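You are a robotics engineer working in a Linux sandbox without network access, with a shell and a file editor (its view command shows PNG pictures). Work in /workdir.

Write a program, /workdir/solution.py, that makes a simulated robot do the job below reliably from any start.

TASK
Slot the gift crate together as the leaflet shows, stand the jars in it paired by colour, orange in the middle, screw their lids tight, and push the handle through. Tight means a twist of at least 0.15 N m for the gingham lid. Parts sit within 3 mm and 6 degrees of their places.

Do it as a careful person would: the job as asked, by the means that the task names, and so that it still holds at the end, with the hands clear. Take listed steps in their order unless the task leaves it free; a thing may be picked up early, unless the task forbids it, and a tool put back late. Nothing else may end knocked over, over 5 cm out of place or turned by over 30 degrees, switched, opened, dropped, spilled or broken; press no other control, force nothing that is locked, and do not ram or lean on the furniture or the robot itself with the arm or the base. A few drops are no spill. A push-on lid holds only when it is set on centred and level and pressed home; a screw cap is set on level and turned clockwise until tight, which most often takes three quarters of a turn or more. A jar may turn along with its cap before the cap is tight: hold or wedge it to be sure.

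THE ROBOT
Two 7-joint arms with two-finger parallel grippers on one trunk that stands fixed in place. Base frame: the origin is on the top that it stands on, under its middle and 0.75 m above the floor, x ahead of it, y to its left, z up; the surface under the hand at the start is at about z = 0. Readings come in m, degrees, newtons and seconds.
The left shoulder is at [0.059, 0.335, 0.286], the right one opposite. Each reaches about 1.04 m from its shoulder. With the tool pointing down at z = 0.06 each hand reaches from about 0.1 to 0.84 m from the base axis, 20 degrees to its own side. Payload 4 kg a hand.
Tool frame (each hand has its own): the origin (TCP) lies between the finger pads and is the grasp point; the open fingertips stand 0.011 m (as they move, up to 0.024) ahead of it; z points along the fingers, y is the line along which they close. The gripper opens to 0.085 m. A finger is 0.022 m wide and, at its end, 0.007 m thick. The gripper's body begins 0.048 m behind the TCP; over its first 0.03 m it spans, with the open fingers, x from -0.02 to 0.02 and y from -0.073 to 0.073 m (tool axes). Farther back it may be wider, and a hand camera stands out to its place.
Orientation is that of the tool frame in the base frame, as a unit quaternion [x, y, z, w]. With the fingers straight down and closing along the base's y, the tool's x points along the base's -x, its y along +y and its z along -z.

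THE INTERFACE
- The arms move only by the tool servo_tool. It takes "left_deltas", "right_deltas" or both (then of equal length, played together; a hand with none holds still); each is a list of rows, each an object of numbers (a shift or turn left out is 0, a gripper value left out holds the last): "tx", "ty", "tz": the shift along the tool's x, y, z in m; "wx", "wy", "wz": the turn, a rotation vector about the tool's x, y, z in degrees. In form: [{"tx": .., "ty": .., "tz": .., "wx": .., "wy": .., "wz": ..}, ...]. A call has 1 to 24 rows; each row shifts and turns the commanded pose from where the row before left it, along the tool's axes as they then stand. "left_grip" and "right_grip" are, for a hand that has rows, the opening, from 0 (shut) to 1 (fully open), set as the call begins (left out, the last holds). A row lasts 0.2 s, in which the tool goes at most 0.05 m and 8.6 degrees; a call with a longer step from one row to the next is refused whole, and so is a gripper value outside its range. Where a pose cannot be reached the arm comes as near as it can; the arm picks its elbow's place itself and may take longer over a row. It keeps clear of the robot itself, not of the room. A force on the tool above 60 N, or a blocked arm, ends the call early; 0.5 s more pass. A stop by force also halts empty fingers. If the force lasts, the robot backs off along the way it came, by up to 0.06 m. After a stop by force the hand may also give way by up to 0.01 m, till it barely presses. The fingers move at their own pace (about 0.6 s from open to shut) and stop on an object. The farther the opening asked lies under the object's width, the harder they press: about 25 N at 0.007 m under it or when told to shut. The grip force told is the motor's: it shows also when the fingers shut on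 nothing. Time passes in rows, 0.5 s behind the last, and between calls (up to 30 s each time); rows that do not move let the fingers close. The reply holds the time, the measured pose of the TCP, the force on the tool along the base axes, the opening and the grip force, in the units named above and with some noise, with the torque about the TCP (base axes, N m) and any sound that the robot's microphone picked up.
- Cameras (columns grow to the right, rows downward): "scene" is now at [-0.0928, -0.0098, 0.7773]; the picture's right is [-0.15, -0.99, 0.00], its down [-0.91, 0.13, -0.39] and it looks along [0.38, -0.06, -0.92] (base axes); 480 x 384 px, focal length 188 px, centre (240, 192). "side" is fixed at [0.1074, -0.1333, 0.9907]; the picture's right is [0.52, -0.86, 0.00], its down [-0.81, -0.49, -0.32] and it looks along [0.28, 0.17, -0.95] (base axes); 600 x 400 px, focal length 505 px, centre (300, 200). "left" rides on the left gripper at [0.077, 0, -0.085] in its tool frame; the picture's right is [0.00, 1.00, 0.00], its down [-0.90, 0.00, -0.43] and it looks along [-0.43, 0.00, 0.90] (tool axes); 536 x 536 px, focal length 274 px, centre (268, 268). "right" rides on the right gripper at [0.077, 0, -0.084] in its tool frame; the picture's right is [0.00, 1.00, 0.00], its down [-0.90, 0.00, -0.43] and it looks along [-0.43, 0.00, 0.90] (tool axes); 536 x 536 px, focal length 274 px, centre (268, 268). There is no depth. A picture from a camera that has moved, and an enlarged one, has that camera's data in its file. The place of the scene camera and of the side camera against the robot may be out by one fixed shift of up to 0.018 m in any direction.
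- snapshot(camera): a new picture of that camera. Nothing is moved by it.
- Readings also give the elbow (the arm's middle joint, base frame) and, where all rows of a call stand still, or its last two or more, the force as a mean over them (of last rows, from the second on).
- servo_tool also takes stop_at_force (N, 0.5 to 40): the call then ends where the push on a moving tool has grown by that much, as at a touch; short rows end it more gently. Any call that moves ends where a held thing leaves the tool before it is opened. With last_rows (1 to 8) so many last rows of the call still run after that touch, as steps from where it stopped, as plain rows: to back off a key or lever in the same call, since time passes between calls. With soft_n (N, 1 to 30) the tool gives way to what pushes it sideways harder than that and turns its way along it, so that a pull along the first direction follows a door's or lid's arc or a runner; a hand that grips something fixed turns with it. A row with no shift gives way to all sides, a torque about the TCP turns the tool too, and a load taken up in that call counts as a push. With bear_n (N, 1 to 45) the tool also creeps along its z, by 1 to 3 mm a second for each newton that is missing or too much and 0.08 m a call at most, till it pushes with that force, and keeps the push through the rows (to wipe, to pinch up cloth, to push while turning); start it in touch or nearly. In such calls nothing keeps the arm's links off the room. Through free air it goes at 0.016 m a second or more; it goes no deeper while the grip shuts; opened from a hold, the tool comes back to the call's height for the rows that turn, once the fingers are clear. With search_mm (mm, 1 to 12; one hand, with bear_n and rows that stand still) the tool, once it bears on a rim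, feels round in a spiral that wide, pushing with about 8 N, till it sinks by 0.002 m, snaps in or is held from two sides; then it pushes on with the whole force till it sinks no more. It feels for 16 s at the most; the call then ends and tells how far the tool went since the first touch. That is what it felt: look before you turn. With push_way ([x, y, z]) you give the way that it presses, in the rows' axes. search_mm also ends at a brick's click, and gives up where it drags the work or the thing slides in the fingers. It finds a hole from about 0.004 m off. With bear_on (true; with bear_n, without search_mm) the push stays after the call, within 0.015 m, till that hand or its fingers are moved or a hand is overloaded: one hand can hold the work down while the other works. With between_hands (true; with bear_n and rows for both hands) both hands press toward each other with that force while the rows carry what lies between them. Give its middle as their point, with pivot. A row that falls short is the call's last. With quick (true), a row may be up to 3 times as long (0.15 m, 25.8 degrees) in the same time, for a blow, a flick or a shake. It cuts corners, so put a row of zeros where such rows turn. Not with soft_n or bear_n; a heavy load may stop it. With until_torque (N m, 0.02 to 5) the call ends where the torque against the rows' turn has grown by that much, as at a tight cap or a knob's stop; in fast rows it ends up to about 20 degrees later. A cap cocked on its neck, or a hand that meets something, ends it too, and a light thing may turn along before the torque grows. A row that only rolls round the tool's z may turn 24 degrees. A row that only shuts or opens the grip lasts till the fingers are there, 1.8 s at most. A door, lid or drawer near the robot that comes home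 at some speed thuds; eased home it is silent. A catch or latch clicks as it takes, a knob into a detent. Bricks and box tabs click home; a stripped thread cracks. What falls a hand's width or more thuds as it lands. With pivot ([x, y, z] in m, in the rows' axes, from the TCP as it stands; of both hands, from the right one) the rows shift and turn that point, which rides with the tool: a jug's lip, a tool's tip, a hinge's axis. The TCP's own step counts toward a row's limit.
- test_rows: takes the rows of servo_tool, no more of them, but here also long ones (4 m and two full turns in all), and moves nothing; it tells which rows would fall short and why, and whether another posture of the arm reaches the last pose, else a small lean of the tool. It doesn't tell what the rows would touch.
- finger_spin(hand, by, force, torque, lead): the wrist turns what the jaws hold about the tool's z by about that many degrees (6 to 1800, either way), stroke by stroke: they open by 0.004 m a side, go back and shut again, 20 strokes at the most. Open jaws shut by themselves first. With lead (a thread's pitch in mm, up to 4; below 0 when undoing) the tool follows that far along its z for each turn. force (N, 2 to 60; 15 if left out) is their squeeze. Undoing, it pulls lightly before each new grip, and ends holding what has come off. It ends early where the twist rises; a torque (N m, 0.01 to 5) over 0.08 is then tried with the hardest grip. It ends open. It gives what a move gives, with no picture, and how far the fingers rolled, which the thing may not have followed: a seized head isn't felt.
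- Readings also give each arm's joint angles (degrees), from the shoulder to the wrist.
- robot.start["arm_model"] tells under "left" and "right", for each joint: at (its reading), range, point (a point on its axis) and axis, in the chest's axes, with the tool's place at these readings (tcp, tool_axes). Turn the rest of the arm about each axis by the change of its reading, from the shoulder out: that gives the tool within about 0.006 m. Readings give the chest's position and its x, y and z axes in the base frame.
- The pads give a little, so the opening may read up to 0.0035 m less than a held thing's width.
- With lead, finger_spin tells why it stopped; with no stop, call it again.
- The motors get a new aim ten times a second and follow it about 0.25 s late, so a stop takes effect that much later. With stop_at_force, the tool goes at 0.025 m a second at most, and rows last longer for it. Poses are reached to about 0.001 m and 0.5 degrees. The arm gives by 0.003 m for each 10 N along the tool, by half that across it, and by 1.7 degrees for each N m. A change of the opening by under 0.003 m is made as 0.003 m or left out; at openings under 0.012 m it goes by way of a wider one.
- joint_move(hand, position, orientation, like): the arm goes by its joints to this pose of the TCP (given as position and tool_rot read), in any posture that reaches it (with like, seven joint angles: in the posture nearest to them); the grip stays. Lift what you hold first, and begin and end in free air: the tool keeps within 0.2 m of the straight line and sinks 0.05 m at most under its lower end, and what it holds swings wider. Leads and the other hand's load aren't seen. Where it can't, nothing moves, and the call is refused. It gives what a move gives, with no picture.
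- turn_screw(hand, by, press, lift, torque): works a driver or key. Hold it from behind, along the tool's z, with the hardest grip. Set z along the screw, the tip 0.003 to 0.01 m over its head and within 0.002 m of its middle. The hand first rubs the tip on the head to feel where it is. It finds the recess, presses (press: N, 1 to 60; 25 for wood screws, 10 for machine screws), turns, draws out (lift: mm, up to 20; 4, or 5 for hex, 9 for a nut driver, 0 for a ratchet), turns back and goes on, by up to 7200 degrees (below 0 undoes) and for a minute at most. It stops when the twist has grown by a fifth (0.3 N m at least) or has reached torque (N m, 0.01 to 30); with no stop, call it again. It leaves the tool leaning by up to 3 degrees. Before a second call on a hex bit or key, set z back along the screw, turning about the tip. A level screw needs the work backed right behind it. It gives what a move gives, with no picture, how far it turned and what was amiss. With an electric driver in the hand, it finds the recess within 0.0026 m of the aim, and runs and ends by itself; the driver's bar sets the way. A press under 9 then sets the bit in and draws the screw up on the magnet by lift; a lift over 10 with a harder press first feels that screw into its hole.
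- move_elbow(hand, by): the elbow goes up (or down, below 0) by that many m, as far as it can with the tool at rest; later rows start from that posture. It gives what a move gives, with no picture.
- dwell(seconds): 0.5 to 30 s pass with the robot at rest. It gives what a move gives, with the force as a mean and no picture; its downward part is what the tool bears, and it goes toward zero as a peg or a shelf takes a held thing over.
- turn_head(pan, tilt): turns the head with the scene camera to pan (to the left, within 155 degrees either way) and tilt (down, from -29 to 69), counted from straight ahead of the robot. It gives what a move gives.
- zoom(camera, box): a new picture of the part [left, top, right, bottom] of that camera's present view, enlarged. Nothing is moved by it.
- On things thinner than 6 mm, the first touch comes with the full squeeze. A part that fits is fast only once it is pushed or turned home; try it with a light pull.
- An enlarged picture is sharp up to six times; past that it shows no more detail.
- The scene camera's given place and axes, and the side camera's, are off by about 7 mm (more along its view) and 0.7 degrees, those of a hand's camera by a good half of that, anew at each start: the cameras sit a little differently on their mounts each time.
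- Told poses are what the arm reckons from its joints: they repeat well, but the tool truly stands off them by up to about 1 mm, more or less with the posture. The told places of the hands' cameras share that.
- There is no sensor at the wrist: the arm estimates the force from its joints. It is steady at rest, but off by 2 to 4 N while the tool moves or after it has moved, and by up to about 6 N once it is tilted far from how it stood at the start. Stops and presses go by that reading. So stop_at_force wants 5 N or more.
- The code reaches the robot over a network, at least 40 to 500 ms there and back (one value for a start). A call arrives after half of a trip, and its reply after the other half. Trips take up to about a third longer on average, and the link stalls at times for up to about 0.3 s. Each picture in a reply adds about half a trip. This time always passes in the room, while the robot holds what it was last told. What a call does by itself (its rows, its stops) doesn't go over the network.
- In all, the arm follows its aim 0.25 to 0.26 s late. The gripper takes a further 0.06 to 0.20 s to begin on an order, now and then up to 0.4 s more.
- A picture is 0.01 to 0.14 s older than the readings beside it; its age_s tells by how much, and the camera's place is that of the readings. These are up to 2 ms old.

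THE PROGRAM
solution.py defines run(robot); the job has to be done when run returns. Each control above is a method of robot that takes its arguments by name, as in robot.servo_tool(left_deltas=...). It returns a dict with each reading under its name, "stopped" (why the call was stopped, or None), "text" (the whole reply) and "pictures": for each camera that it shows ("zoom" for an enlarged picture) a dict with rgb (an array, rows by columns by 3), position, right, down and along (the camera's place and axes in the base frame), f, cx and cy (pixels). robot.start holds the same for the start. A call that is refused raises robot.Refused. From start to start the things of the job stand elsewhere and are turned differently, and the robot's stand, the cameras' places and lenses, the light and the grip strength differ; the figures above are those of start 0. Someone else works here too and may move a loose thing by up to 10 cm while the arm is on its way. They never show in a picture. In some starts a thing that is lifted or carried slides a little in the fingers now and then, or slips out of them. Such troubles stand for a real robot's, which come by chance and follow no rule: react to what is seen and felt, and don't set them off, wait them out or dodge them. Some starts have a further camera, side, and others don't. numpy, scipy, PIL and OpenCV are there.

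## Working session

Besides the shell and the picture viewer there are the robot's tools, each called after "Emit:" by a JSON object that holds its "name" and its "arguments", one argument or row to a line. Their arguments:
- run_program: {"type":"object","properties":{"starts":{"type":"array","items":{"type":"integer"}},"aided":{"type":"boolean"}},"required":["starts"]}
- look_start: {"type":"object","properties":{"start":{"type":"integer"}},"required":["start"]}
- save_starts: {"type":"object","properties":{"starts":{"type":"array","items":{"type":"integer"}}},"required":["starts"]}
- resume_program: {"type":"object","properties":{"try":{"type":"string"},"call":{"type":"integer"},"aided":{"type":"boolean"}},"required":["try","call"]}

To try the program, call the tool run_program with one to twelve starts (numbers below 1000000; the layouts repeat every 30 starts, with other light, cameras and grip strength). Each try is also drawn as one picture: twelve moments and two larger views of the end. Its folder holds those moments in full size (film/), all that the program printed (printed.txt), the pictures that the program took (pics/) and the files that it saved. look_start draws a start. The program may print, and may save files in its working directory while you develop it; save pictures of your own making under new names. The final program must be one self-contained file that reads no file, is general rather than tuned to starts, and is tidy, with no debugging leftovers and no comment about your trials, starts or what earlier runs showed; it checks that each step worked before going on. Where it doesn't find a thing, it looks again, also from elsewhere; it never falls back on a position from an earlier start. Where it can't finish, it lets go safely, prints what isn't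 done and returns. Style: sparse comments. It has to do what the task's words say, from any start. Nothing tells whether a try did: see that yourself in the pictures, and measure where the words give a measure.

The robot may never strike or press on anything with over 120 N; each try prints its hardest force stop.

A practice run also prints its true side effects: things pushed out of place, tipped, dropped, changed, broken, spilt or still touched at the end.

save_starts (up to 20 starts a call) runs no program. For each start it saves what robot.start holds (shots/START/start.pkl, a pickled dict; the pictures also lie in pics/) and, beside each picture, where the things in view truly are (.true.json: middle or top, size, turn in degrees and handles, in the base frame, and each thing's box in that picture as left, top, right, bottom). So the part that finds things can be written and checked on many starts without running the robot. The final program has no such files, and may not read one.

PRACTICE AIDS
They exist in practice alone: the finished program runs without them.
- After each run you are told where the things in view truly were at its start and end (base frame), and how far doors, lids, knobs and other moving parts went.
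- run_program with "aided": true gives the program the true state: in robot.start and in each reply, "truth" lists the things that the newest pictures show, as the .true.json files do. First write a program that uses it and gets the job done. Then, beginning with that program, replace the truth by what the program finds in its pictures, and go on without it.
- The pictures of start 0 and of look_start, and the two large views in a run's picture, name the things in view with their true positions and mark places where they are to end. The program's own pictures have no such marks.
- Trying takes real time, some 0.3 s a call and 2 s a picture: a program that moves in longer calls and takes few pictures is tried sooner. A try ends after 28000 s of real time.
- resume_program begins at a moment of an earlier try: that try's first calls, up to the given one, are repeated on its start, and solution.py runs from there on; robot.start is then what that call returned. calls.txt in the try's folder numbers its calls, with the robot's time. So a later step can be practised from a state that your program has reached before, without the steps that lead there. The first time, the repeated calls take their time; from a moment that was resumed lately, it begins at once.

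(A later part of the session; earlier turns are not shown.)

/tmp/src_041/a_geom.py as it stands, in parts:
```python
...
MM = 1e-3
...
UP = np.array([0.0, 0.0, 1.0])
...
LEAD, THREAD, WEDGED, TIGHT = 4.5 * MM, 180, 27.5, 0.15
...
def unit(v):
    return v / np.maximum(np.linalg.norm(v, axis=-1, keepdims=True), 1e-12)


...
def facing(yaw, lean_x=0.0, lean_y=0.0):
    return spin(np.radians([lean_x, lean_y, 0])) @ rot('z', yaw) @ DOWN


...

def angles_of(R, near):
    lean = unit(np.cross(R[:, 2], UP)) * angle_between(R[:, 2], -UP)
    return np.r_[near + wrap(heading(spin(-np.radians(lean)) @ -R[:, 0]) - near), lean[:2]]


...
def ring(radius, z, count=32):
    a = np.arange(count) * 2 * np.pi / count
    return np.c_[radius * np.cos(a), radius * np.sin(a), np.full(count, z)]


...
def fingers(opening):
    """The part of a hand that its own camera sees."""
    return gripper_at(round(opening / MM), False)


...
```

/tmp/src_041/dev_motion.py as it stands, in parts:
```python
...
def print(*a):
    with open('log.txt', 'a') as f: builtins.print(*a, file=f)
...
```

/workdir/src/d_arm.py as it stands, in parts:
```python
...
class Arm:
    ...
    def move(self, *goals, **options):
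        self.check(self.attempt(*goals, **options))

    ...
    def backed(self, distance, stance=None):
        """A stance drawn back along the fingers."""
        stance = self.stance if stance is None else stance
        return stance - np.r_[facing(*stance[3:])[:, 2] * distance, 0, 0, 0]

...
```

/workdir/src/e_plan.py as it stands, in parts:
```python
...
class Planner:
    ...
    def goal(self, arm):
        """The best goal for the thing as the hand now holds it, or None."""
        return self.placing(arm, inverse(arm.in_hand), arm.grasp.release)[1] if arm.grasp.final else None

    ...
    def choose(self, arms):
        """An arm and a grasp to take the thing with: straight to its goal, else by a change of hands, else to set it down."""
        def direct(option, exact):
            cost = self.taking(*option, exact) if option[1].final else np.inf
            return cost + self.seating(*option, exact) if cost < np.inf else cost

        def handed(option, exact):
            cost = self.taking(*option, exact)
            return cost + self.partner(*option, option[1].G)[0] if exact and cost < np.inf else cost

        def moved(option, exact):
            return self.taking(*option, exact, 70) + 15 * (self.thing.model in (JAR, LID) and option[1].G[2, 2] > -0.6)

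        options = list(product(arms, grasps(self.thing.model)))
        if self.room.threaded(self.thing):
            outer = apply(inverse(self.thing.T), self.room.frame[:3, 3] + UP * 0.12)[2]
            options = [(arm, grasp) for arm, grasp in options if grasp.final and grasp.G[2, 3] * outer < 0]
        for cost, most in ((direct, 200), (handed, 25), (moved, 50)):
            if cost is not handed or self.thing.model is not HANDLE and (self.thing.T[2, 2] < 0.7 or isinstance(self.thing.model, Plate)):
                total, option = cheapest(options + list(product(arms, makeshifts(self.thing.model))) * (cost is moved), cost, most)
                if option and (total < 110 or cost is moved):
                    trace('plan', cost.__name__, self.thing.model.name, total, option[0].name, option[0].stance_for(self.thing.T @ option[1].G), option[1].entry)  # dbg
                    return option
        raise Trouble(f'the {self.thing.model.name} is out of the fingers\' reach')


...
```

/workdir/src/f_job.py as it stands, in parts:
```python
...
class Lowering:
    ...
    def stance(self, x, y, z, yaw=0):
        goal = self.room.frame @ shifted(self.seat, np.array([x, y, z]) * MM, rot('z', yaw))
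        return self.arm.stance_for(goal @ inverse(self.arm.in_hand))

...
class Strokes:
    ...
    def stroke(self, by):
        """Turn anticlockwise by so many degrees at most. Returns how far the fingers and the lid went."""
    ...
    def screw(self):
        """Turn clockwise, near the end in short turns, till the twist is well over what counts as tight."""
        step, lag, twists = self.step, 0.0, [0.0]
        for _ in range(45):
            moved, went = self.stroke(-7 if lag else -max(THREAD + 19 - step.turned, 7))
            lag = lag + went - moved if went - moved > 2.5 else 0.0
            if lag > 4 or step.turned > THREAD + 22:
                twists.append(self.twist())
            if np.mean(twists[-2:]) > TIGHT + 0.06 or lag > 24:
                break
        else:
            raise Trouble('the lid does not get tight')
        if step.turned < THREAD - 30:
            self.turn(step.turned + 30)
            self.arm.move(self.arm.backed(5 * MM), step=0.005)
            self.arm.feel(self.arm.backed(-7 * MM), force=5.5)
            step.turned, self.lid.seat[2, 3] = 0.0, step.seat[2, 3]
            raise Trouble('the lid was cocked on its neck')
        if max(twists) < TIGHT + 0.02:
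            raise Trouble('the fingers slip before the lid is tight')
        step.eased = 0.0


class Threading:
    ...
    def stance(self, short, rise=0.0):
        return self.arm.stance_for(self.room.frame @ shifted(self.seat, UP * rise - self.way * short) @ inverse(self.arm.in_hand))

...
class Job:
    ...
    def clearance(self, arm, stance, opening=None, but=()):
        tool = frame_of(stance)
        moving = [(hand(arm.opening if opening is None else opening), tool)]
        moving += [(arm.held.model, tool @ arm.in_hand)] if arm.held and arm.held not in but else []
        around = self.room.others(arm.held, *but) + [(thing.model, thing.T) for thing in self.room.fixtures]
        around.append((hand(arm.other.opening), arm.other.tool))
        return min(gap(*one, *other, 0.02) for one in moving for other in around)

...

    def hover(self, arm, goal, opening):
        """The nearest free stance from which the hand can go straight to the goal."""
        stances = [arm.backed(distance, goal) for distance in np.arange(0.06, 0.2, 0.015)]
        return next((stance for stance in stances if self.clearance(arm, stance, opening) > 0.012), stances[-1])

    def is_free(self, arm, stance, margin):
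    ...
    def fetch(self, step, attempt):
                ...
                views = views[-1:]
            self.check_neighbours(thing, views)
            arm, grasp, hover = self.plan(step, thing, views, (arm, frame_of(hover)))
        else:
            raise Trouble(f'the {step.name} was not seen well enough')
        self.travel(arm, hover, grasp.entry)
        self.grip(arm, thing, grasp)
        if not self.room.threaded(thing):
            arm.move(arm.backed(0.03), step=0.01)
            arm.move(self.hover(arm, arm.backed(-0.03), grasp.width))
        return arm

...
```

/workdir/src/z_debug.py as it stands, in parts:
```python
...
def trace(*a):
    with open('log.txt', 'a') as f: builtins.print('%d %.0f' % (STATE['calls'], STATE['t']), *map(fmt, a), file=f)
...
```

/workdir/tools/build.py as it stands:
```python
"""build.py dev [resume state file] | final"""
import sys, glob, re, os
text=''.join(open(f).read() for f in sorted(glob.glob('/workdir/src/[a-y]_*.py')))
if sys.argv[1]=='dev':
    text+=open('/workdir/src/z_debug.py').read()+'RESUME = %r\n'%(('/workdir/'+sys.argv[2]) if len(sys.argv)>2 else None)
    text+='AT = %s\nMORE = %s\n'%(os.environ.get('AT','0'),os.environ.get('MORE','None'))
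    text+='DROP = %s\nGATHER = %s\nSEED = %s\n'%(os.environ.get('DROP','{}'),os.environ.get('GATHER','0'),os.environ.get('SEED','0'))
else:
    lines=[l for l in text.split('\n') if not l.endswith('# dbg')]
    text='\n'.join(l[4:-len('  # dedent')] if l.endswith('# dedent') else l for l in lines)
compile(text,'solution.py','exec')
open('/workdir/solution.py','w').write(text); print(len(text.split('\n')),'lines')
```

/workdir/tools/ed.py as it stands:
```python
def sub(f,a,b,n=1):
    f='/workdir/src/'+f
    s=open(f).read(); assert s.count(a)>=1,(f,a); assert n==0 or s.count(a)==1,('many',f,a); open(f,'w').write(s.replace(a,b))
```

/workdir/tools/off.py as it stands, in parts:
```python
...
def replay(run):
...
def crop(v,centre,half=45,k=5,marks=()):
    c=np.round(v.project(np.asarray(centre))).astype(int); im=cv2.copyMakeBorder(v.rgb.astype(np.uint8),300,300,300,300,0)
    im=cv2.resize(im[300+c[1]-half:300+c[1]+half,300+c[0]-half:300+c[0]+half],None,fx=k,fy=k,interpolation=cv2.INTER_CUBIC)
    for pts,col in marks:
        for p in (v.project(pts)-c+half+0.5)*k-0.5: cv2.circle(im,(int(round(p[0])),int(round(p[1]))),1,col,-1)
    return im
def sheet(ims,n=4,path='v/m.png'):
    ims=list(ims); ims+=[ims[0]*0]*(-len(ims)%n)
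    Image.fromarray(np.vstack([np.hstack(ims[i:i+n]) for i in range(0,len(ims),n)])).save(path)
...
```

```bash
cd /workdir; grep -vE " crate |held before|stock" runs/043_start122/log.txt | cut -c1-150 | head -24; AT=430 MORE=0 python3 tools/build.py dev runs/041_start127/state10.pkl
```

```text
483 946 === step 11 grape jar real 3
497 973 found jar ((grape [ 0.367 -0.055  0.069] 0.83 73) (apricot [ 0.272 -0.293  0.032] 0.52 18))
497 973 plan moved jar 48.55 right [   0.3616   -0.053     0.0893 -102.5279   -6.071   -16.3487] 0.064
500 1006 seen jar [366.3 -55.2  70.3] y87.65 tilt 73.9
500 1006 plan moved jar 48.38 right [   0.361    -0.0527    0.0902 -103.1788   -6.9595  -14.874 ] 0.064
503 1015 seen jar [366.9 -55.3  70.9] y88.64 tilt 73.0
503 1015 plan moved jar 48.57 right [   0.3613   -0.0525    0.0907 -102.5873   -7.8397  -15.7176] 0.064
507 1027 grip jar 0.0521 0.052
513 1038 meeting [  0.4135  -0.0213   0.2381 -35.507   57.299   55.45  ] [  0.4275   0.0204   0.2423 -33.0631 -56.996   55.7087] [-17.9  72.2 -58.8  7
516 1044 offered 0.81 jar [399.2  -5.3 233.9] y-62.74 tilt 78.6
516 1044 moved by (0.002862 3.159) [ -7.   65.9 -22.7  55.6 -41.8 110.8 133.9]
518 1048 offered 0.82 jar [399.8  -4.7 234.3] y-60.81 tilt 79.0
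518 1048 moved by (0.0008221 1.47) [-23.6  81.8 -77.8  67.7  -1.2  87.8 175.6]
521 1053 grip jar 0.0356 0.036
528 1070 held 0.69 jar [368.9 -45.3 140.1] y1.17 tilt 0.6
530 1072 held 0.70 jar [368.2 -46.4 110.5] y-1.18 tilt 0.4
532 1078   .. stopped in row 17 (left hand): the force on the tool changed by as much as was asked; the commanded   
532 1078 lowered 1.974
532 1078 lowered jar [367.6 -56.5  48.9] y-0.21 tilt 0.3
536 1082 placed 0.73 jar [367.  -56.8  47. ] y4.71 tilt 0.0
537 1087 === end real 117 cpu 47 MB 209
2736 lines
```

Emit:
{"name": "resume_program", "arguments": {
  "try": "041_start127",
  "call": 430
}}

```text
start 127: the program ran to its end; ended at 1062 s after 55 calls; force stops 0; side effects: none; picture: runs/044_start127/film.png
truly, at the start (base frame, m): crate end middle [0.348, 0.22, 0.072], turned -90.0 degrees; crate side middle [0.515, 0.27, 0.028], turned -90.0 degrees; short divider middle [0.455, 0.07, 0.024], turned -90.0 degrees; crate end middle [0.292, 0.22, 0.072], turned -90.0 degrees; crate side middle [0.463, 0.27, 0.028], turned -90.0 degrees; short divider middle [0.455, -0.07, 0.024], turned -90.0 degrees; long divider middle [0.408, 0.27, 0.024], turned -90.0 degrees; little cherry jam jar middle [0.513, -0.162, 0.035], turned -33.0 degrees; little cherry jam jar middle [0.453, -0.226, 0.035], turned 0.0 degrees; little apricot jam jar middle [0.513, -0.25, 0.035], turned -90.0 degrees; little apricot jam jar middle [0.437, -0.33, 0.035], turned -90.0 degrees; little grape jam jar middle [0.577, -0.329, 0.03], turned -165.0 degrees; little grape jam jar middle [0.437, -0.17, 0.035], turned -90.0 degrees; crate handle middle [0.515, 0.0, 0.023], turned 0.0 degrees; gingham lid middle [0.361, -0.17, 0.015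], turned -90.0 degrees; gingham lid middle [0.242, -0.194, 0.012], turned -113.0 degrees
truly, at the end (base frame, m): crate end middle [0.338, -0.085, 0.073], turned 2.0 degrees; crate side middle [0.278, -0.003, 0.04], turned -88.0 degrees; short divider middle [0.335, 0.028, 0.036], turned -176.0 degrees; crate end middle [0.331, 0.083, 0.073], turned -178.0 degrees; crate side middle [0.391, 0.001, 0.04], turned -88.0 degrees; short divider middle [0.335, -0.028, 0.036], turned -177.0 degrees; long divider middle [0.335, 0.0, 0.036], turned 90.0 degrees; little cherry jam jar middle [0.361, 0.057, 0.047], turned -87.0 degrees; little cherry jam jar middle [0.305, 0.054, 0.047], turned 3.0 degrees; little apricot jam jar middle [0.363, 0.003, 0.047], turned -84.0 degrees; little apricot jam jar middle [0.307, -0.002, 0.047], turned 2.0 degrees; little grape jam jar middle [0.577, -0.329, 0.03], turned -165.0 degrees; little grape jam jar middle [0.437, -0.17, 0.035], turned -90.0 degrees; crate handle middle [0.515, 0.0, 0.023], turned 0.0 degrees; gingham lid middle [0.361, -0.17, 0.015], turned -90.0 degrees; gingham lid middle [0.242, -0.194, 0.012], turned -113.0 degrees
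Stopped: enough
Not done: grape jar, grape jar, cherry lid, cherry lid, apricot lid, apricot lid, grape lid, grape lid, handle
```

```bash
cd /workdir; AT=859 MORE=0 python3 tools/build.py dev runs/041_start126/state15.pkl
```

```text
2736 lines
```

Emit:
{"name": "resume_program", "arguments": {
  "try": "041_start126",
  "call": 859
}}

```text
start 126: the program ran to its end; ended at 1806 s after 99 calls; force stops 0; side effects: none; picture: runs/045_start126/film.png
truly, at the start (base frame, m): crate end middle [0.348, 0.22, 0.072], turned -90.0 degrees; crate side middle [0.515, 0.27, 0.028], turned -90.0 degrees; short divider middle [0.177, 0.142, 0.015], turned 21.0 degrees; crate end middle [0.292, 0.22, 0.072], turned -90.0 degrees; crate side middle [0.463, 0.27, 0.028], turned -90.0 degrees; short divider middle [0.385, -0.122, 0.024], turned 3.0 degrees; long divider middle [0.408, 0.27, 0.024], turned -90.0 degrees; little cherry jam jar middle [0.532, -0.198, 0.035], turned 91.0 degrees; little cherry jam jar middle [0.437, -0.25, 0.035], turned -90.0 degrees; little apricot jam jar middle [0.608, -0.316, 0.026], turned 179.0 degrees; little apricot jam jar middle [0.437, -0.33, 0.035], turned -90.0 degrees; little grape jam jar middle [0.513, -0.33, 0.035], turned -90.0 degrees; little grape jam jar middle [0.437, -0.17, 0.035], turned -90.0 degrees; crate handle middle [0.515, 0.0, 0.023], turned 0.0 degrees; gingham lid middle [0.361, -0.17, 0.015], turned -90.0 degrees; gingham lid middle [0.251, -0.176, 0.015], turned 83.0 degrees
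truly, at the end (base frame, m): crate end middle [0.34, -0.084, 0.073], turned 1.0 degrees; crate side middle [0.284, 0.0, 0.04], turned -90.0 degrees; short divider middle [0.339, 0.029, 0.036], turned -177.0 degrees; crate end middle [0.34, 0.084, 0.073], turned 1.0 degrees; crate side middle [0.396, 0.001, 0.04], turned -90.0 degrees; short divider middle [0.339, -0.028, 0.036], turned 0.0 degrees; long divider middle [0.339, 0.001, 0.036], turned 89.0 degrees; little cherry jam jar middle [0.31, 0.055, 0.047], turned 90.0 degrees; little cherry jam jar middle [0.37, 0.057, 0.047], turned -88.0 degrees; little apricot jam jar middle [0.311, 0.0, 0.047], turned 179.0 degrees; little apricot jam jar middle [0.366, 0.001, 0.047], turned -91.0 degrees; little grape jam jar middle [0.368, -0.056, 0.047], turned -1.0 degrees; little grape jam jar middle [0.311, -0.056, 0.047], turned -92.0 degrees; crate handle middle [0.515, 0.0, 0.023], turned 0.0 degrees; gingham lid middle [0.361, -0.17, 0.015], turned -90.0 degrees; gingham lid middle [0.31, 0.055, 0.071], turned -31.0 degrees
Stopped: enough
Not done: apricot lid, grape lid, grape lid, handle
```

```bash
cd /workdir; grep -vE " crate |held before|stock|stroke|twist" runs/045_start126/log.txt | cut -c1-150 | head -34; AT=188 MORE=0 python3 tools/build.py dev runs/041_start124/state3.pkl
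```

```text
862 1583 === step 15 apricot lid real 819
876 1610 found lid ((None [ 0.348 -0.039  0.072] 0.72 134))
876 1610 plan moved lid 63.2 right [   0.3359   -0.0428    0.0996 -162.8015  -27.8808  -37.1784] 0.0135
879 1644 seen lid [347.4 -38.   74.2] y133.80 tilt 137.2
879 1644 plan moved lid 59.77 right [   0.3369   -0.0418    0.1023 -165.1733  -28.7861  -31.6169] 0.0135
882 1661 seen lid [348.4 -38.4  73.1] y126.89 tilt 133.9
882 1661 plan moved lid 62.65 right [   0.3349   -0.043     0.0998 -168.5655  -28.341   -36.4136] 0.0135
886 1683 grip lid 0.0052 0.0055
892 1695 meeting [  0.4291  -0.0235   0.2799 -90.      90.       0.    ] [  0.4109   0.0233   0.2796 180.3434 -89.8854   0.0005] [-45.3  92.6 -88.2 12
894 1698 offered 0.76 lid [411.3   2.5 278.4] y0.33 tilt 89.3
894 1698 moved by (0.002523 162.5) [-40.7  51.  -34.4 121.7 -65.9  69.9 138.5]
896 1702 offered 0.84 lid [411.2   2.3 278.2] y0.65 tilt 89.3
896 1702 moved by (0.0002968 0.319) [-30.5  47.8 -27.7 123.9 -74.5  72.3  71.2]
899 1708 grip lid 0.0416 0.042
905 1722 held 0.93 lid [366.4  -4.1 163.9] y-124.38 tilt 0.8
907 1727 held 0.86 lid [368.1   0.7 163.3] y4.99 tilt 0.2
909 1731 held 0.92 lid [369.    0.1 163.9] y-60.07 tilt 0.3
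911 1733 held 0.81 lid [368.6   0.6 108.6] y-60.03 tilt 0.3
911 1733 locate jar 0.8461
911 1733 jar jar [369.2  -0.9  47. ] y89.07 tilt 0.1
913 1738   .. stopped in row 10 (left hand): the force on the tool changed by as much as was asked; the commanded   
913 1738 lowered 0.1329
913 1738 lowered lid [368.6  -1.   73.6] y-60.06 tilt 0.4
914 1738 held 0.85 lid [368.4  -1.2  73.4] y-60.06 tilt 0.1
918 1741 placed 0.88 lid [368.4  -0.6  73.3] y-60.63 tilt 1.3
918 1741 spans left ((-37 263))
918 1741 spans right ((-263 37))
920 1745 lid on 0.83 lid [368.7  -0.5  73.3] y-60.64 tilt 1.2
957 1800 lid on 0.88 lid [366.8   1.2  70.3] y120.59 tilt 0.4
957 1800 jar skew -0.3 (2.824e-05 -1.068) -0.255
957 1800 skewed jar [366.8   1.3  47. ] y-0.44 tilt 0.3
958 1806 === end real 1050 cpu 74 MB 186
2736 lines
```

Emit:
{"name": "resume_program", "arguments": {
  "try": "041_start124",
  "call": 188
}}

```text
start 124: the program ran to its end; ended at 926 s after 213 calls; force stops 0; side effects: none; picture: runs/046_start124/film.png
truly, at the start (base frame, m): crate end middle [0.348, 0.22, 0.072], turned -90.0 degrees; crate side middle [0.515, 0.27, 0.028], turned -90.0 degrees; short divider middle [0.455, 0.07, 0.024], turned -90.0 degrees; crate end middle [0.292, 0.22, 0.072], turned -90.0 degrees; crate side middle [0.463, 0.27, 0.028], turned -90.0 degrees; short divider middle [0.455, -0.07, 0.024], turned -90.0 degrees; long divider middle [0.408, 0.27, 0.024], turned -90.0 degrees; little cherry jam jar middle [0.513, -0.17, 0.035], turned -90.0 degrees; little cherry jam jar middle [0.437, -0.25, 0.035], turned -90.0 degrees; little apricot jam jar middle [0.533, -0.238, 0.035], turned -67.0 degrees; little apricot jam jar middle [0.437, -0.33, 0.035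], turned -90.0 degrees; little grape jam jar middle [0.513, -0.33, 0.035], turned -90.0 degrees; little grape jam jar middle [0.437, -0.17, 0.035], turned -90.0 degrees; crate handle middle [0.515, 0.0, 0.023], turned 0.0 degrees; gingham lid middle [0.36, -0.155, 0.015], turned -143.0 degrees; gingham lid middle [0.196, -0.176, 0.006], turned 12.0 degrees
truly, at the end (base frame, m): crate end middle [0.338, -0.079, 0.073], turned 13.0 degrees; crate side middle [0.255, -0.01, 0.046], turned -71.0 degrees; short divider middle [0.455, 0.07, 0.024], turned -90.0 degrees; crate end middle [0.28, 0.085, 0.084], turned -161.0 degrees; crate side middle [0.408, 0.14, 0.028], turned -1.0 degrees; short divider middle [0.455, -0.07, 0.024], turned -90.0 degrees; long divider middle [0.408, 0.27, 0.024], turned -90.0 degrees; little cherry jam jar middle [0.513, -0.17, 0.035], turned -90.0 degrees; little cherry jam jar middle [0.437, -0.25, 0.035], turned -90.0 degrees; little apricot jam jar middle [0.533, -0.238, 0.035], turned -67.0 degrees; little apricot jam jar middle [0.437, -0.33, 0.035], turned -90.0 degrees; little grape jam jar middle [0.513, -0.33, 0.035], turned -90.0 degrees; little grape jam jar middle [0.437, -0.17, 0.035], turned -90.0 degrees; crate handle middle [0.515, 0.0, 0.023], turned 0.0 degrees; gingham lid middle [0.36, -0.155, 0.015], turned -143.0 degrees; gingham lid middle [0.196, -0.176, 0.006], turned 12.0 degrees
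side: the side was set down for a new grip
side: the crate is not where it was
side: the crate is not where it was
side: the crate is not where it was
side: the crate is not where it was
side: the crate is not where it was
side: the crate is not where it was
side: the crate is not where it was
side: the crate is not where it was
side: the crate is not where it was
Stopped: the side would not go in
Not done: side, long divider, short divider, short divider, cherry jar, cherry jar, apricot jar, apricot jar, grape jar, grape jar, cherry lid, cherry lid, apricot lid, apricot lid, grape lid, grape lid, handle
```

```bash
cd /workdir; grep -vE " crate |held before|stock|stroke|twist" runs/046_start124/log.txt | cut -c1-190 | head -44
```

```text
191 379 === step 3 side real 144
205 406 found side ((None [0.426 0.062 0.024] 0.93 48) (None [0.423 0.072 0.012] 0.34 95))
205 406 plan moved side 54.19 right [  0.4015   0.1501   0.0469 -91.1658  -0.8776 -48.3504] 0.014
207 443   .. out of reach  (left hand out of reach, approached as far as the arm can: row 5 (row 5: joint 6 at its end (1 is at the shoulder); short by 0.004 m and 0.0 degrees))
210 448 seen side [425.7  62.1  24.7] y-91.14 tilt 49.1
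210 448 plan moved side 44.6 right [  0.4032   0.1545   0.0456 -91.0632  -1.1101 -49.0507] 0.02
214 460 seen side [425.7  62.1  24.7] y-91.15 tilt 49.0
214 460 plan moved side 44.58 right [  0.4032   0.1545   0.0456 -91.0709  -1.1024 -49.0043] 0.02
218 474 grip side 0.0079 0.008
224 485 held 0.80 side [ 305.3 -275.7  206.8] y-149.46 tilt 0.8
227 494   .. stopped in row 8 (right hand): the force on the tool changed by as much as was asked; the commanded   
229 497 TROUBLE the side was set down for a new grip
237 513 plan direct side 0.1744 right [  0.3062  -0.2114   0.0504 -89.3517   0.0815  -0.0806] 0.022
240 523 seen side [ 306.  -203.6   28. ] y90.54 tilt 0.0
240 523 plan direct side 0.1743 right [  0.3061  -0.2106   0.0497 -89.4586   0.      -0.    ] 0.022
243 529 seen side [ 306.4 -203.5   28. ] y90.50 tilt 0.0
243 529 plan direct side 0.1743 right [  0.3065  -0.2105   0.0497 -89.5032   0.      -0.    ] 0.022
247 536 grip side 0.0079 0.008
251 542 held 0.84 side [362.1  14.4 120.2] y110.89 tilt 0.4
263 577 held 0.83 side [ 421.2 -195.7  249.6] y30.26 tilt 14.5
265 583   .. stopped in row 8 (right hand): the force on the tool changed by as much as was asked; the commanded   
284 624 plan direct side 0.4104 right [  0.3027  -0.2697   0.0557 -59.845   -0.4693  -0.1264] 0.022
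288 633 seen side [ 291.5 -268.7   17.7] y-50.17 tilt 96.2
288 633 plan handed side 8.28 right [   0.2957   -0.2776    0.0416 -228.825    15.3749    5.1763] 0.05
292 650 seen side [ 292.2 -269.4   17.6] y-50.10 tilt 95.5
292 650 plan handed side 7.268 right [   0.2969   -0.2785    0.0413 -228.9494   15.8519    6.3947] 0.05
296 663 grip side 0.0381 0.038
302 674 meeting [ 0.3989 -0.0218  0.2466 -0.1678 45.0003  0.3182] [  0.4406   0.0224   0.233   19.8245 -45.2261   0.5681] [-32.1  35.2 -68.6 115.7 -14.9  28.5 165.6]
304 678 offered 0.92 side [401.6  -3.2 228. ] y-165.93 tilt 44.2
304 678 moved by (0.0007081 1.405) [ 24.2  32.3 -37.4  52.7  19.2 100.2 131.8]
306 681 offered 0.92 side [401.5  -3.2 227.8] y-165.92 tilt 44.5
306 681 moved by (0.0001607 0.402) [-29.2  28.2 -51.5 105.9 -29.1  46.9 162.1]
309 687 grip side 0.0079 0.008
315 702 held 0.94 side [357.9  29.8 120.4] y-69.85 tilt 0.6
316 702 side vantage [   0.4773   -0.0391    0.2209 -210.       22.5      38.9711]
318 708 sighted 0.43 side [356.4  34.8 107.7] y-69.94 tilt 13.8
321 725 held 0.92 side [354.7  35.7  90.5] y-69.19 tilt 0.8
329 750 held 0.91 side [358.2  26.3 120.5] y-69.04 tilt 0.6
330 750 side vantage [   0.4775   -0.0423    0.2211 -210.       22.5      38.9711]
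332 757 sighted 0.43 side [355.9  32.3 120.9] y-69.11 tilt 0.1
335 773 held 0.92 side [356.9  28.3  91.2] y-68.32 tilt 0.6
345 802 held 0.83 side [446.  181.4 241.1] y-30.04 tilt 15.7
348 812   .. stopped in row 8 (left hand): the force on the tool changed by as much as was asked; the commanded p  
367 852 plan direct side 0.0003423 left [ 0.4682  0.2669  0.053  60.0015 -0.1412 -0.2138] 0.022
```

```bash
cd /workdir; grep -E " crate |TROUBLE" runs/046_start124/log.txt | cut -c1-100 | head -24; cat > tools/t3.py <<'E'
from off import *
vs=replay('runs/046_start124')
print([v.call for v in vs])
sel=[v for v in vs if v.call in (203,205,210,214,222,224,232,251)]
sheet([cv2.resize(v.rgb.astype(np.uint8),(440,440)) for v in sel],4)
E
python3 tools/t3.py
```

```text
229 497 TROUBLE the side was set down for a new grip
235 508 crate 0.4152 [308.6   4.7   1.9] y20.00
235 508 TROUBLE the crate is not where it was
237 513 crate 0.46 [309.7  -5.8  -1.3] y20.86
251 542 crate 0.4243 [304.9   6.4  -0.4] y21.09
251 542 TROUBLE the crate is not where it was
256 557 crate 0.374 [319.2   6.9  -0.4] y12.58
256 557 TROUBLE the crate is not where it was
258 562 crate 0.4401 [307.5   6.    1.6] y20.69
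258 562 TROUBLE the crate is not where it was
269 590 crate 0.4532 [306.5  10.2   2.8] y20.65
315 702 crate 0.5426 [302.8  15.4   1.2] y21.10
318 708 crate 0.4782 [318.8   6.5   0. ] y12.47
321 725 crate 0.3774 [302.    9.6   0.5] y22.68
321 725 TROUBLE the crate is not where it was
326 739 crate 0.4784 [306.8   5.7   1.6] y21.18
329 750 crate 0.5048 [305.5   7.8   2.7] y21.89
332 757 crate 0.4787 [318.8   6.9   0.1] y12.33
335 773 crate 0.4354 [302.6   8.3   1.4] y23.06
335 773 TROUBLE the crate is not where it was
340 788 crate 0.4096 [309.5   5.6   0.9] y19.00
340 788 TROUBLE the crate is not where it was
353 823 crate 0.457 [308.5   8.7   0.5] y19.06
382 876 crate 0.4352 [304.5   8.5   0.7] y21.54
[193, 195, 197, 199, 201, 203, 205, 210, 214, 222, 224, 235, 237, 240, 243, 251, 256, 258, 261, 263, 269, 272, 274, 276, 278, 280, 282, 284, 288, 292, 304, 306, 315, 318, 321, 326, 329, 332, 335, 340, 343, 345, 353, 355, 357, 359, 361, 363, 365, 367, 371, 374, 382, 387, 390, 394, 396]
```

View /workdir/v/m.png

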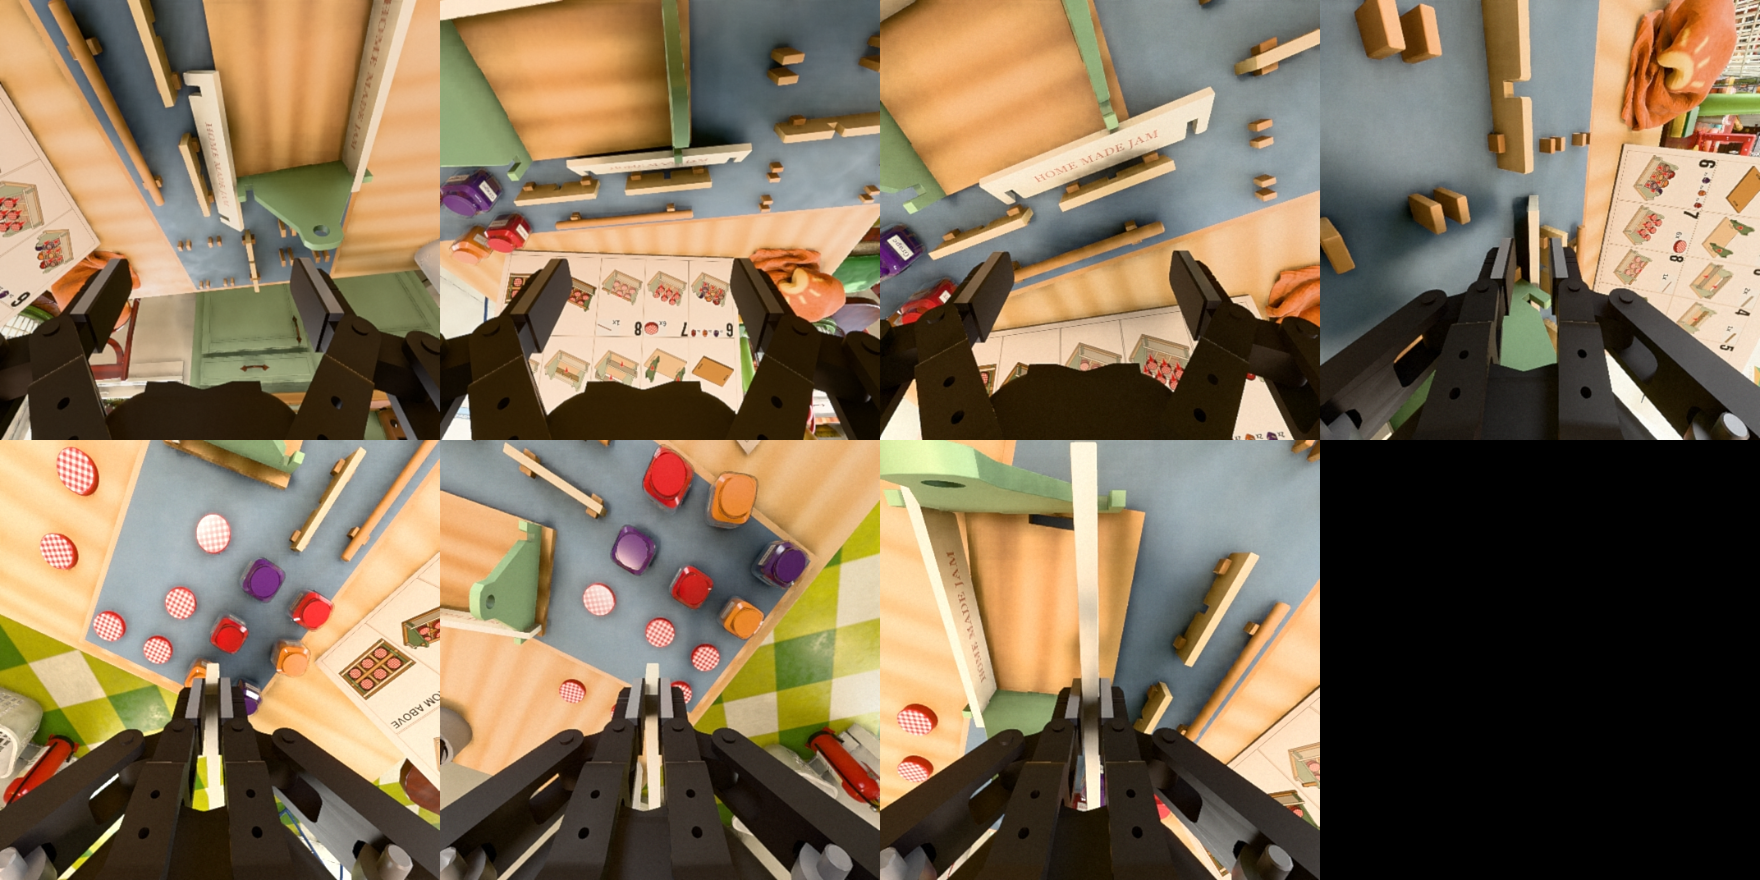

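```bash
cd /workdir; cat > tools/e1.py <<'E'
from ed import sub
sub('f_job.py','''    def hover(self, arm, goal, opening):
        """The nearest free stance from which the hand can go straight to the goal."""
        stances = [arm.backed(distance, goal) for distance in np.arange(0.06, 0.2, 0.015)]
        return next((stance for stance in stances if self.clearance(arm, stance, opening) > 0.012), stances[-1])
''','''    def hover(self, arm, goal, opening, way=None):
        """The nearest free stance from which the hand can go straight to the goal, as a rule along its fingers."""
        stances = [arm.backed(distance, goal) if way is None else moved(goal, way * distance) for distance in np.arange(0.06, 0.2, 0.015)]
        return next((stance for stance in stances if self.clearance(arm, stance, opening) > 0.012), stances[-1])

    def lift(self, arm):
        """Raise what was just gripped: back along the fingers, unless that would drag it into something."""
        def room(way):
            return sum(min(self.clearance(arm, moved(start, way * distance)), distance / 10) for distance in (0.008, 0.016, 0.028, 0.042, 0.06))

        start, way = arm.stance, -facing(*arm.stance[3:])[:, 2]
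        if room(way) < 5 * MM:
            way = max([way, UP, *unit(ring(0.5, 1, 8)), *unit(ring(1.3, 1, 8))], key=lambda way: room(way) + way[2] * MM)
            trace('lift', way, room(way), room(-facing(*arm.stance[3:])[:, 2]))  # dbg
        arm.move(moved(start, way * 0.03), step=0.01)
        arm.move(self.hover(arm, start, arm.grasp.width, way))
''')
sub('f_job.py','''            arm.move(arm.backed(0.03), step=0.01)
            arm.move(self.hover(arm, arm.backed(-0.03), grasp.width))
''','''            self.lift(arm)
''')
sub('a_geom.py','''def angles_of(R, near):''','''def moved(stance, shift):
    return stance + np.r_[shift, 0, 0, 0]


def angles_of(R, near):''')
sub('e_plan.py','def moved(option, exact):','def anyhow(option, exact):')
sub('e_plan.py','(handed, 25), (moved, 50))','(handed, 25), (anyhow, 50))')
sub('e_plan.py','cost is moved','cost is anyhow',0)
sub('f_job.py','''            moved, went = self.stroke(-7 if lag else -max(THREAD + 19 - step.turned, 7))
            lag = lag + went - moved if went - moved > 2.5 else 0.0
''','''            rolled, went = self.stroke(-7 if lag else -max(THREAD + 19 - step.turned, 7))
            lag = lag + went - rolled if went - rolled > 2.5 else 0.0
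''')
E
(cd tools; python3 e1.py); grep -n "moved" src/[a-f]*.py | grep -v '"""' | cut -c1-120; grep -n "np.r_\[.*, 0, 0, 0\]" src/[d-f]*.py | cut -c1-190;  AT=188 MORE=0 python3 tools/build.py dev runs/041_start124/state3.pkl
```

```text
src/a_geom.py:84:def moved(stance, shift):
src/f_job.py:369:        stances = [arm.backed(distance, goal) if way is None else moved(goal, way * distance) for dista
src/f_job.py:375:            return sum(min(self.clearance(arm, moved(start, way * distance)), distance / 10) for distan
src/f_job.py:381:        arm.move(moved(start, way * 0.03), step=0.01)
src/f_job.py:689:            compare('offered %.2f' % seen.score, seen); trace('moved by', apart(seen.T, thing.T), taker
src/d_arm.py:76:            stance = stance + np.r_[unit(self.wrist(stance)[:2]) * 0.005, 0, 0, 0, 0]
src/d_arm.py:163:        return stance - np.r_[facing(*stance[3:])[:, 2] * distance, 0, 0, 0]
src/f_job.py:99:                lowest, high = high, self.press(arm.stance - np.r_[UP * (high + 2.5) * MM, 0, 0, 0])
src/f_job.py:104:            arm.move(arm.stance + np.r_[UP * (9 - high) * MM, 0, 0, 0], *[self.stance(*aim + 9 * UP)] * 2, step=0.004)
src/f_job.py:216:        return self.arm.stance + np.r_[unit(self.handle.T[:3, :3] @ self.tip) * distance, 0, 0, 0]
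src/f_job.py:721:        self.travel(arm, stance + np.r_[UP * 0.03, 0, 0, 0])
src/f_job.py:722:        arm.feel(stance - np.r_[UP * 0.002, 0, 0, 0], force=5.5)
2751 lines
```

Emit:
{"name": "resume_program", "arguments": {
  "try": "041_start124",
  "call": 188
}}

```text
start 124: the program ran to its end; ended at 566 s after 75 calls; force stops 0; side effects: none; picture: runs/047_start124/film.png
truly, at the start (base frame, m): crate end middle [0.348, 0.22, 0.072], turned -90.0 degrees; crate side middle [0.515, 0.27, 0.028], turned -90.0 degrees; short divider middle [0.455, 0.07, 0.024], turned -90.0 degrees; crate end middle [0.292, 0.22, 0.072], turned -90.0 degrees; crate side middle [0.463, 0.27, 0.028], turned -90.0 degrees; short divider middle [0.455, -0.07, 0.024], turned -90.0 degrees; long divider middle [0.408, 0.27, 0.024], turned -90.0 degrees; little cherry jam jar middle [0.513, -0.17, 0.035], turned -90.0 degrees; little cherry jam jar middle [0.437, -0.25, 0.035], turned -90.0 degrees; little apricot jam jar middle [0.533, -0.238, 0.035], turned -67.0 degrees; little apricot jam jar middle [0.437, -0.33, 0.035], turned -90.0 degrees; little grape jam jar middle [0.513, -0.33, 0.035], turned -90.0 degrees; little grape jam jar middle [0.437, -0.17, 0.035], turned -90.0 degrees; crate handle middle [0.515, 0.0, 0.023], turned 0.0 degrees; gingham lid middle [0.36, -0.155, 0.015], turned -143.0 degrees; gingham lid middle [0.196, -0.176, 0.006], turned 12.0 degrees
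truly, at the end (base frame, m): crate end middle [0.34, -0.084, 0.073], turned 0.0 degrees; crate side middle [0.284, 0.0, 0.04], turned -90.0 degrees; short divider middle [0.455, 0.07, 0.024], turned -90.0 degrees; crate end middle [0.34, 0.084, 0.073], turned -180.0 degrees; crate side middle [0.396, 0.001, 0.04], turned 90.0 degrees; short divider middle [0.455, -0.07, 0.024], turned -90.0 degrees; long divider middle [0.408, 0.27, 0.024], turned -90.0 degrees; little cherry jam jar middle [0.513, -0.17, 0.035], turned -90.0 degrees; little cherry jam jar middle [0.437, -0.25, 0.035], turned -90.0 degrees; little apricot jam jar middle [0.533, -0.238, 0.035], turned -67.0 degrees; little apricot jam jar middle [0.437, -0.33, 0.035], turned -90.0 degrees; little grape jam jar middle [0.513, -0.33, 0.035], turned -90.0 degrees; little grape jam jar middle [0.437, -0.17, 0.035], turned -90.0 degrees; crate handle middle [0.515, 0.0, 0.023], turned 0.0 degrees; gingham lid middle [0.363, -0.185, 0.015], turned -143.0 degrees; gingham lid middle [0.196, -0.176, 0.006], turned 12.0 degrees
side: the side was set down for a new grip
Stopped: enough
Not done: long divider, short divider, short divider, cherry jar, cherry jar, apricot jar, apricot jar, grape jar, grape jar, cherry lid, cherry lid, apricot lid, apricot lid, grape lid, grape lid, handle
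```

```bash
cd /workdir; grep -vE "held before|stock|stroke|twist" runs/047_start124/log.txt | cut -c1-150 | head -30
```

```text
191 379 === step 3 side real 2
205 406 found side ((None [0.426 0.062 0.024] 0.95 48) (None [0.423 0.06  0.014] 0.37 100))
205 406 plan anyhow side 53.9 right [  0.4034   0.1542   0.0458 -91.1781  -0.8353 -48.3339] 0.014
207 443   .. out of reach  (left hand out of reach, approached as far as the arm can: row 5 (row 5: joint 6 at its end (1 is at the shoulder); short b
210 448 seen side [425.7  61.9  24.9] y88.89 tilt 48.9
210 448 plan anyhow side 44.53 right [  0.4032   0.1543   0.0459 -91.0625  -1.0181 -48.9178] 0.02
213 459 seen side [425.7  62.1  24.6] y88.87 tilt 48.9
213 459 plan anyhow side 44.51 right [  0.4033   0.1545   0.0455 -91.0148  -1.1455 -48.8409] 0.02
217 473 grip side 0.0079 0.008
217 473 lift [0.3162 0.3162 0.8944] 0.01237 -0.01735
223 484 held 0.76 side [ 304.6 -275.1  207.3] y30.22 tilt 0.4
226 494   .. stopped in row 8 (right hand): the force on the tool changed by as much as was asked; the commanded   
228 497 TROUBLE the side was set down for a new grip
234 508 crate 0.9166 [340.1  -0.1   1. ] y-0.08
234 508 plan direct side 0.0002611 right [  0.3047  -0.2051   0.0499 -89.5951  -0.162   -0.0006] 0.022
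237 512 seen side [ 305.6 -204.7   28. ] y-89.64 tilt 0.0
237 512 plan direct side 0.0001273 right [  0.3056  -0.2047   0.0497 -89.6382  -0.       0.    ] 0.022
240 518 seen side [ 305.5 -204.6   28. ] y-89.61 tilt 0.0
240 518 plan direct side 0.0001273 right [  0.3055  -0.2046   0.0497 -89.6144  -0.       0.    ] 0.022
244 524 grip side 0.0079 0.008
248 530 held 0.88 side [396.3   0.5 119.2] y-90.19 tilt 0.8
248 530 crate 0.8863 [340.8   0.3   1. ] y-0.17
249 530 side vantage [  0.5162   0.069    0.2198 210.     -22.5     38.9711]
251 536 crate 0.8839 [340.3  -0.3  -0.1] y0.14
251 536 sighted 0.87 side [396.3  -0.2 119.1] y-90.21 tilt 0.4
254 549 held 0.87 side [397.1   0.3  89.6] y-90.15 tilt 0.6
254 549 crate 0.8491 [340.8   0.6   0.9] y-0.20
256 554   .. stopped in row 12 (right hand): the force on the tool changed by as much as was asked; the commanded  
256 554 lowered 0.01977
256 554 lowered side [396.3   0.8  40. ] y-90.18 tilt 0.2
```

```bash
cd /workdir; for s in 121 126; do awk '$1>=62 && $1<=125' runs/041_start$s/log.txt | grep -vE "held before| crate " | cut -c1-210 | head -22; done; cat > tools/t3.py <<'E'
from off import *
ims=[]
for run,a,b in (('runs/041_start121',66,86),('runs/041_start126',65,86)):
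    allv=replay(run); vs=[v for v in allv if a<v.call<b][:7]; print([v.call for v in vs])
    for v in vs[::1][:6]: ims.append(crop(v,[0.32,0.21,0.05],150,1))
sheet(ims,6)
E
python3 tools/t3.py
```

```text
65 129 DROPPING end [352.2 192.2 168.5] y89.83 tilt 8
65 133   .. the held thing left the tool (forced)  
65 133 TROUBLE the left arm was stopped: the held thing left the tool (forced)
81 160 found end ((None [0.501 0.448 0.06 ] 0.37 5))
81 160 stock ((end None [0.351 0.219 0.073] 0.62) (side None [0.517 0.269 0.028] 0.85) (side None [0.465 0.269 0.028] 0.84) (handle None [0.516 0.001 0.024] 0.91) (long divider None [0.41  0.269 0.024] 0.82) (s
81 160 plan direct end 1.603 left [ 0.3527  0.2187  0.1345 89.8613  0.2768  1.6784] 0.022
84 191 seen end [337.1 197.8  66.4] y101.73 tilt 9.5
84 191 plan direct end 4.049 left [  0.3473   0.1985   0.1273 101.8286  -0.7251   9.4781] 0.022
87 197 seen end [335.9 196.7  71.4] y100.50 tilt 10.1
87 197 plan direct end 2.112 left [  0.3466   0.1986   0.1321 100.5083  -1.7463   9.9791] 0.022
91 207 grip end 0.019 0.008
93 210 TROUBLE the end was not gripped
98 215 plan direct end 3.814 right [  0.3466   0.1986   0.1321 -79.4917  -1.7463   9.9791] 0.022
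102 225 seen end [333.9 198.3  72.3] y99.96 tilt 8.3
102 225 plan direct end 3.655 right [  0.3427   0.1996   0.1334 -80.0247  -1.2071   8.1867] 0.022
105 230 seen end [334.2 198.4  71. ] y99.97 tilt 8.4
105 230 plan direct end 3.672 right [  0.3431   0.1998   0.1321 -80.0226  -1.3455   8.3241] 0.022
109 240 grip end 0.0187 0.008
111 244 TROUBLE the end was not gripped
116 249 plan direct end 7.274 left [ 0.3412  0.2123  0.1338 99.0895 10.5368 10.288 ] 0.022
120 258 TROUBLE the end is not where it was
64 133 DROPPING end [292.8 235.6 134. ] y89.91 tilt 15
64 137   .. the held thing left the tool (forced)  
64 137 TROUBLE the left arm was stopped: the held thing left the tool (forced)
83 172 found end ((None [0.307 0.219 0.064] 0.47 112))
83 172 stock ((end None [0.35  0.221 0.072] 0.83) (side None [0.516 0.271 0.028] 0.91) (side None [0.464 0.271 0.028] 0.85) (handle None [0.516 0.    0.023] 0.89) (long divider None [0.409 0.271 0.024] 0.9) (sh
83 172 plan direct end 1.569 left [ 0.3507  0.2208  0.1333 90.1036 -0.0056  1.0664] 0.022
86 204 seen end [349.3 220.5  72. ] y90.04 tilt 1.0
86 204 plan direct end 1.569 left [ 0.3504  0.2203  0.1338 90.0458  0.1848  1.0275] 0.022
89 207 seen end [349.6 220.7  70.8] y90.08 tilt 1.3
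89 207 plan direct end 1.572 left [ 0.351   0.2209  0.1325 90.0784 -0.1618  1.3057] 0.022
92 212   .. stopped in row 13 (left hand): the force on the tool changed by as much as was asked; the commanded   
93 213   .. stopped in row 2 (left hand): the force on the tool changed by as much as was asked; the commanded p  
94 214 TROUBLE the end was not gripped
99 220 plan direct end 3.634 right [  0.351    0.2209   0.1325 -89.9216  -0.1618   1.3057] 0.022
103 231 seen end [349.8 220.6  72.2] y89.90 tilt 2.5
103 231 plan direct end 3.65 right [  0.3525   0.2205   0.1339 -90.1029   0.088    2.4879] 0.022
106 236 seen end [349.9 220.5  71.4] y89.96 tilt 2.7
106 236 plan direct end 3.656 right [  0.3528   0.2205   0.1331 -90.0416  -0.0026   2.6895] 0.022
109 241   .. stopped in row 10 (right hand): the force on the tool changed by as much as was asked; the commanded  
110 242   .. stopped in row 3 (right hand): the force on the tool changed by as much as was asked; the commanded   
111 243 TROUBLE the end was not gripped
116 249 plan direct end 5.441 left [  0.3528   0.2205   0.1331 269.9584  -0.0026   2.6895] 0.022
[67, 69, 71, 73, 75, 77, 79]
[69, 71, 73, 75, 77, 79, 81]
```

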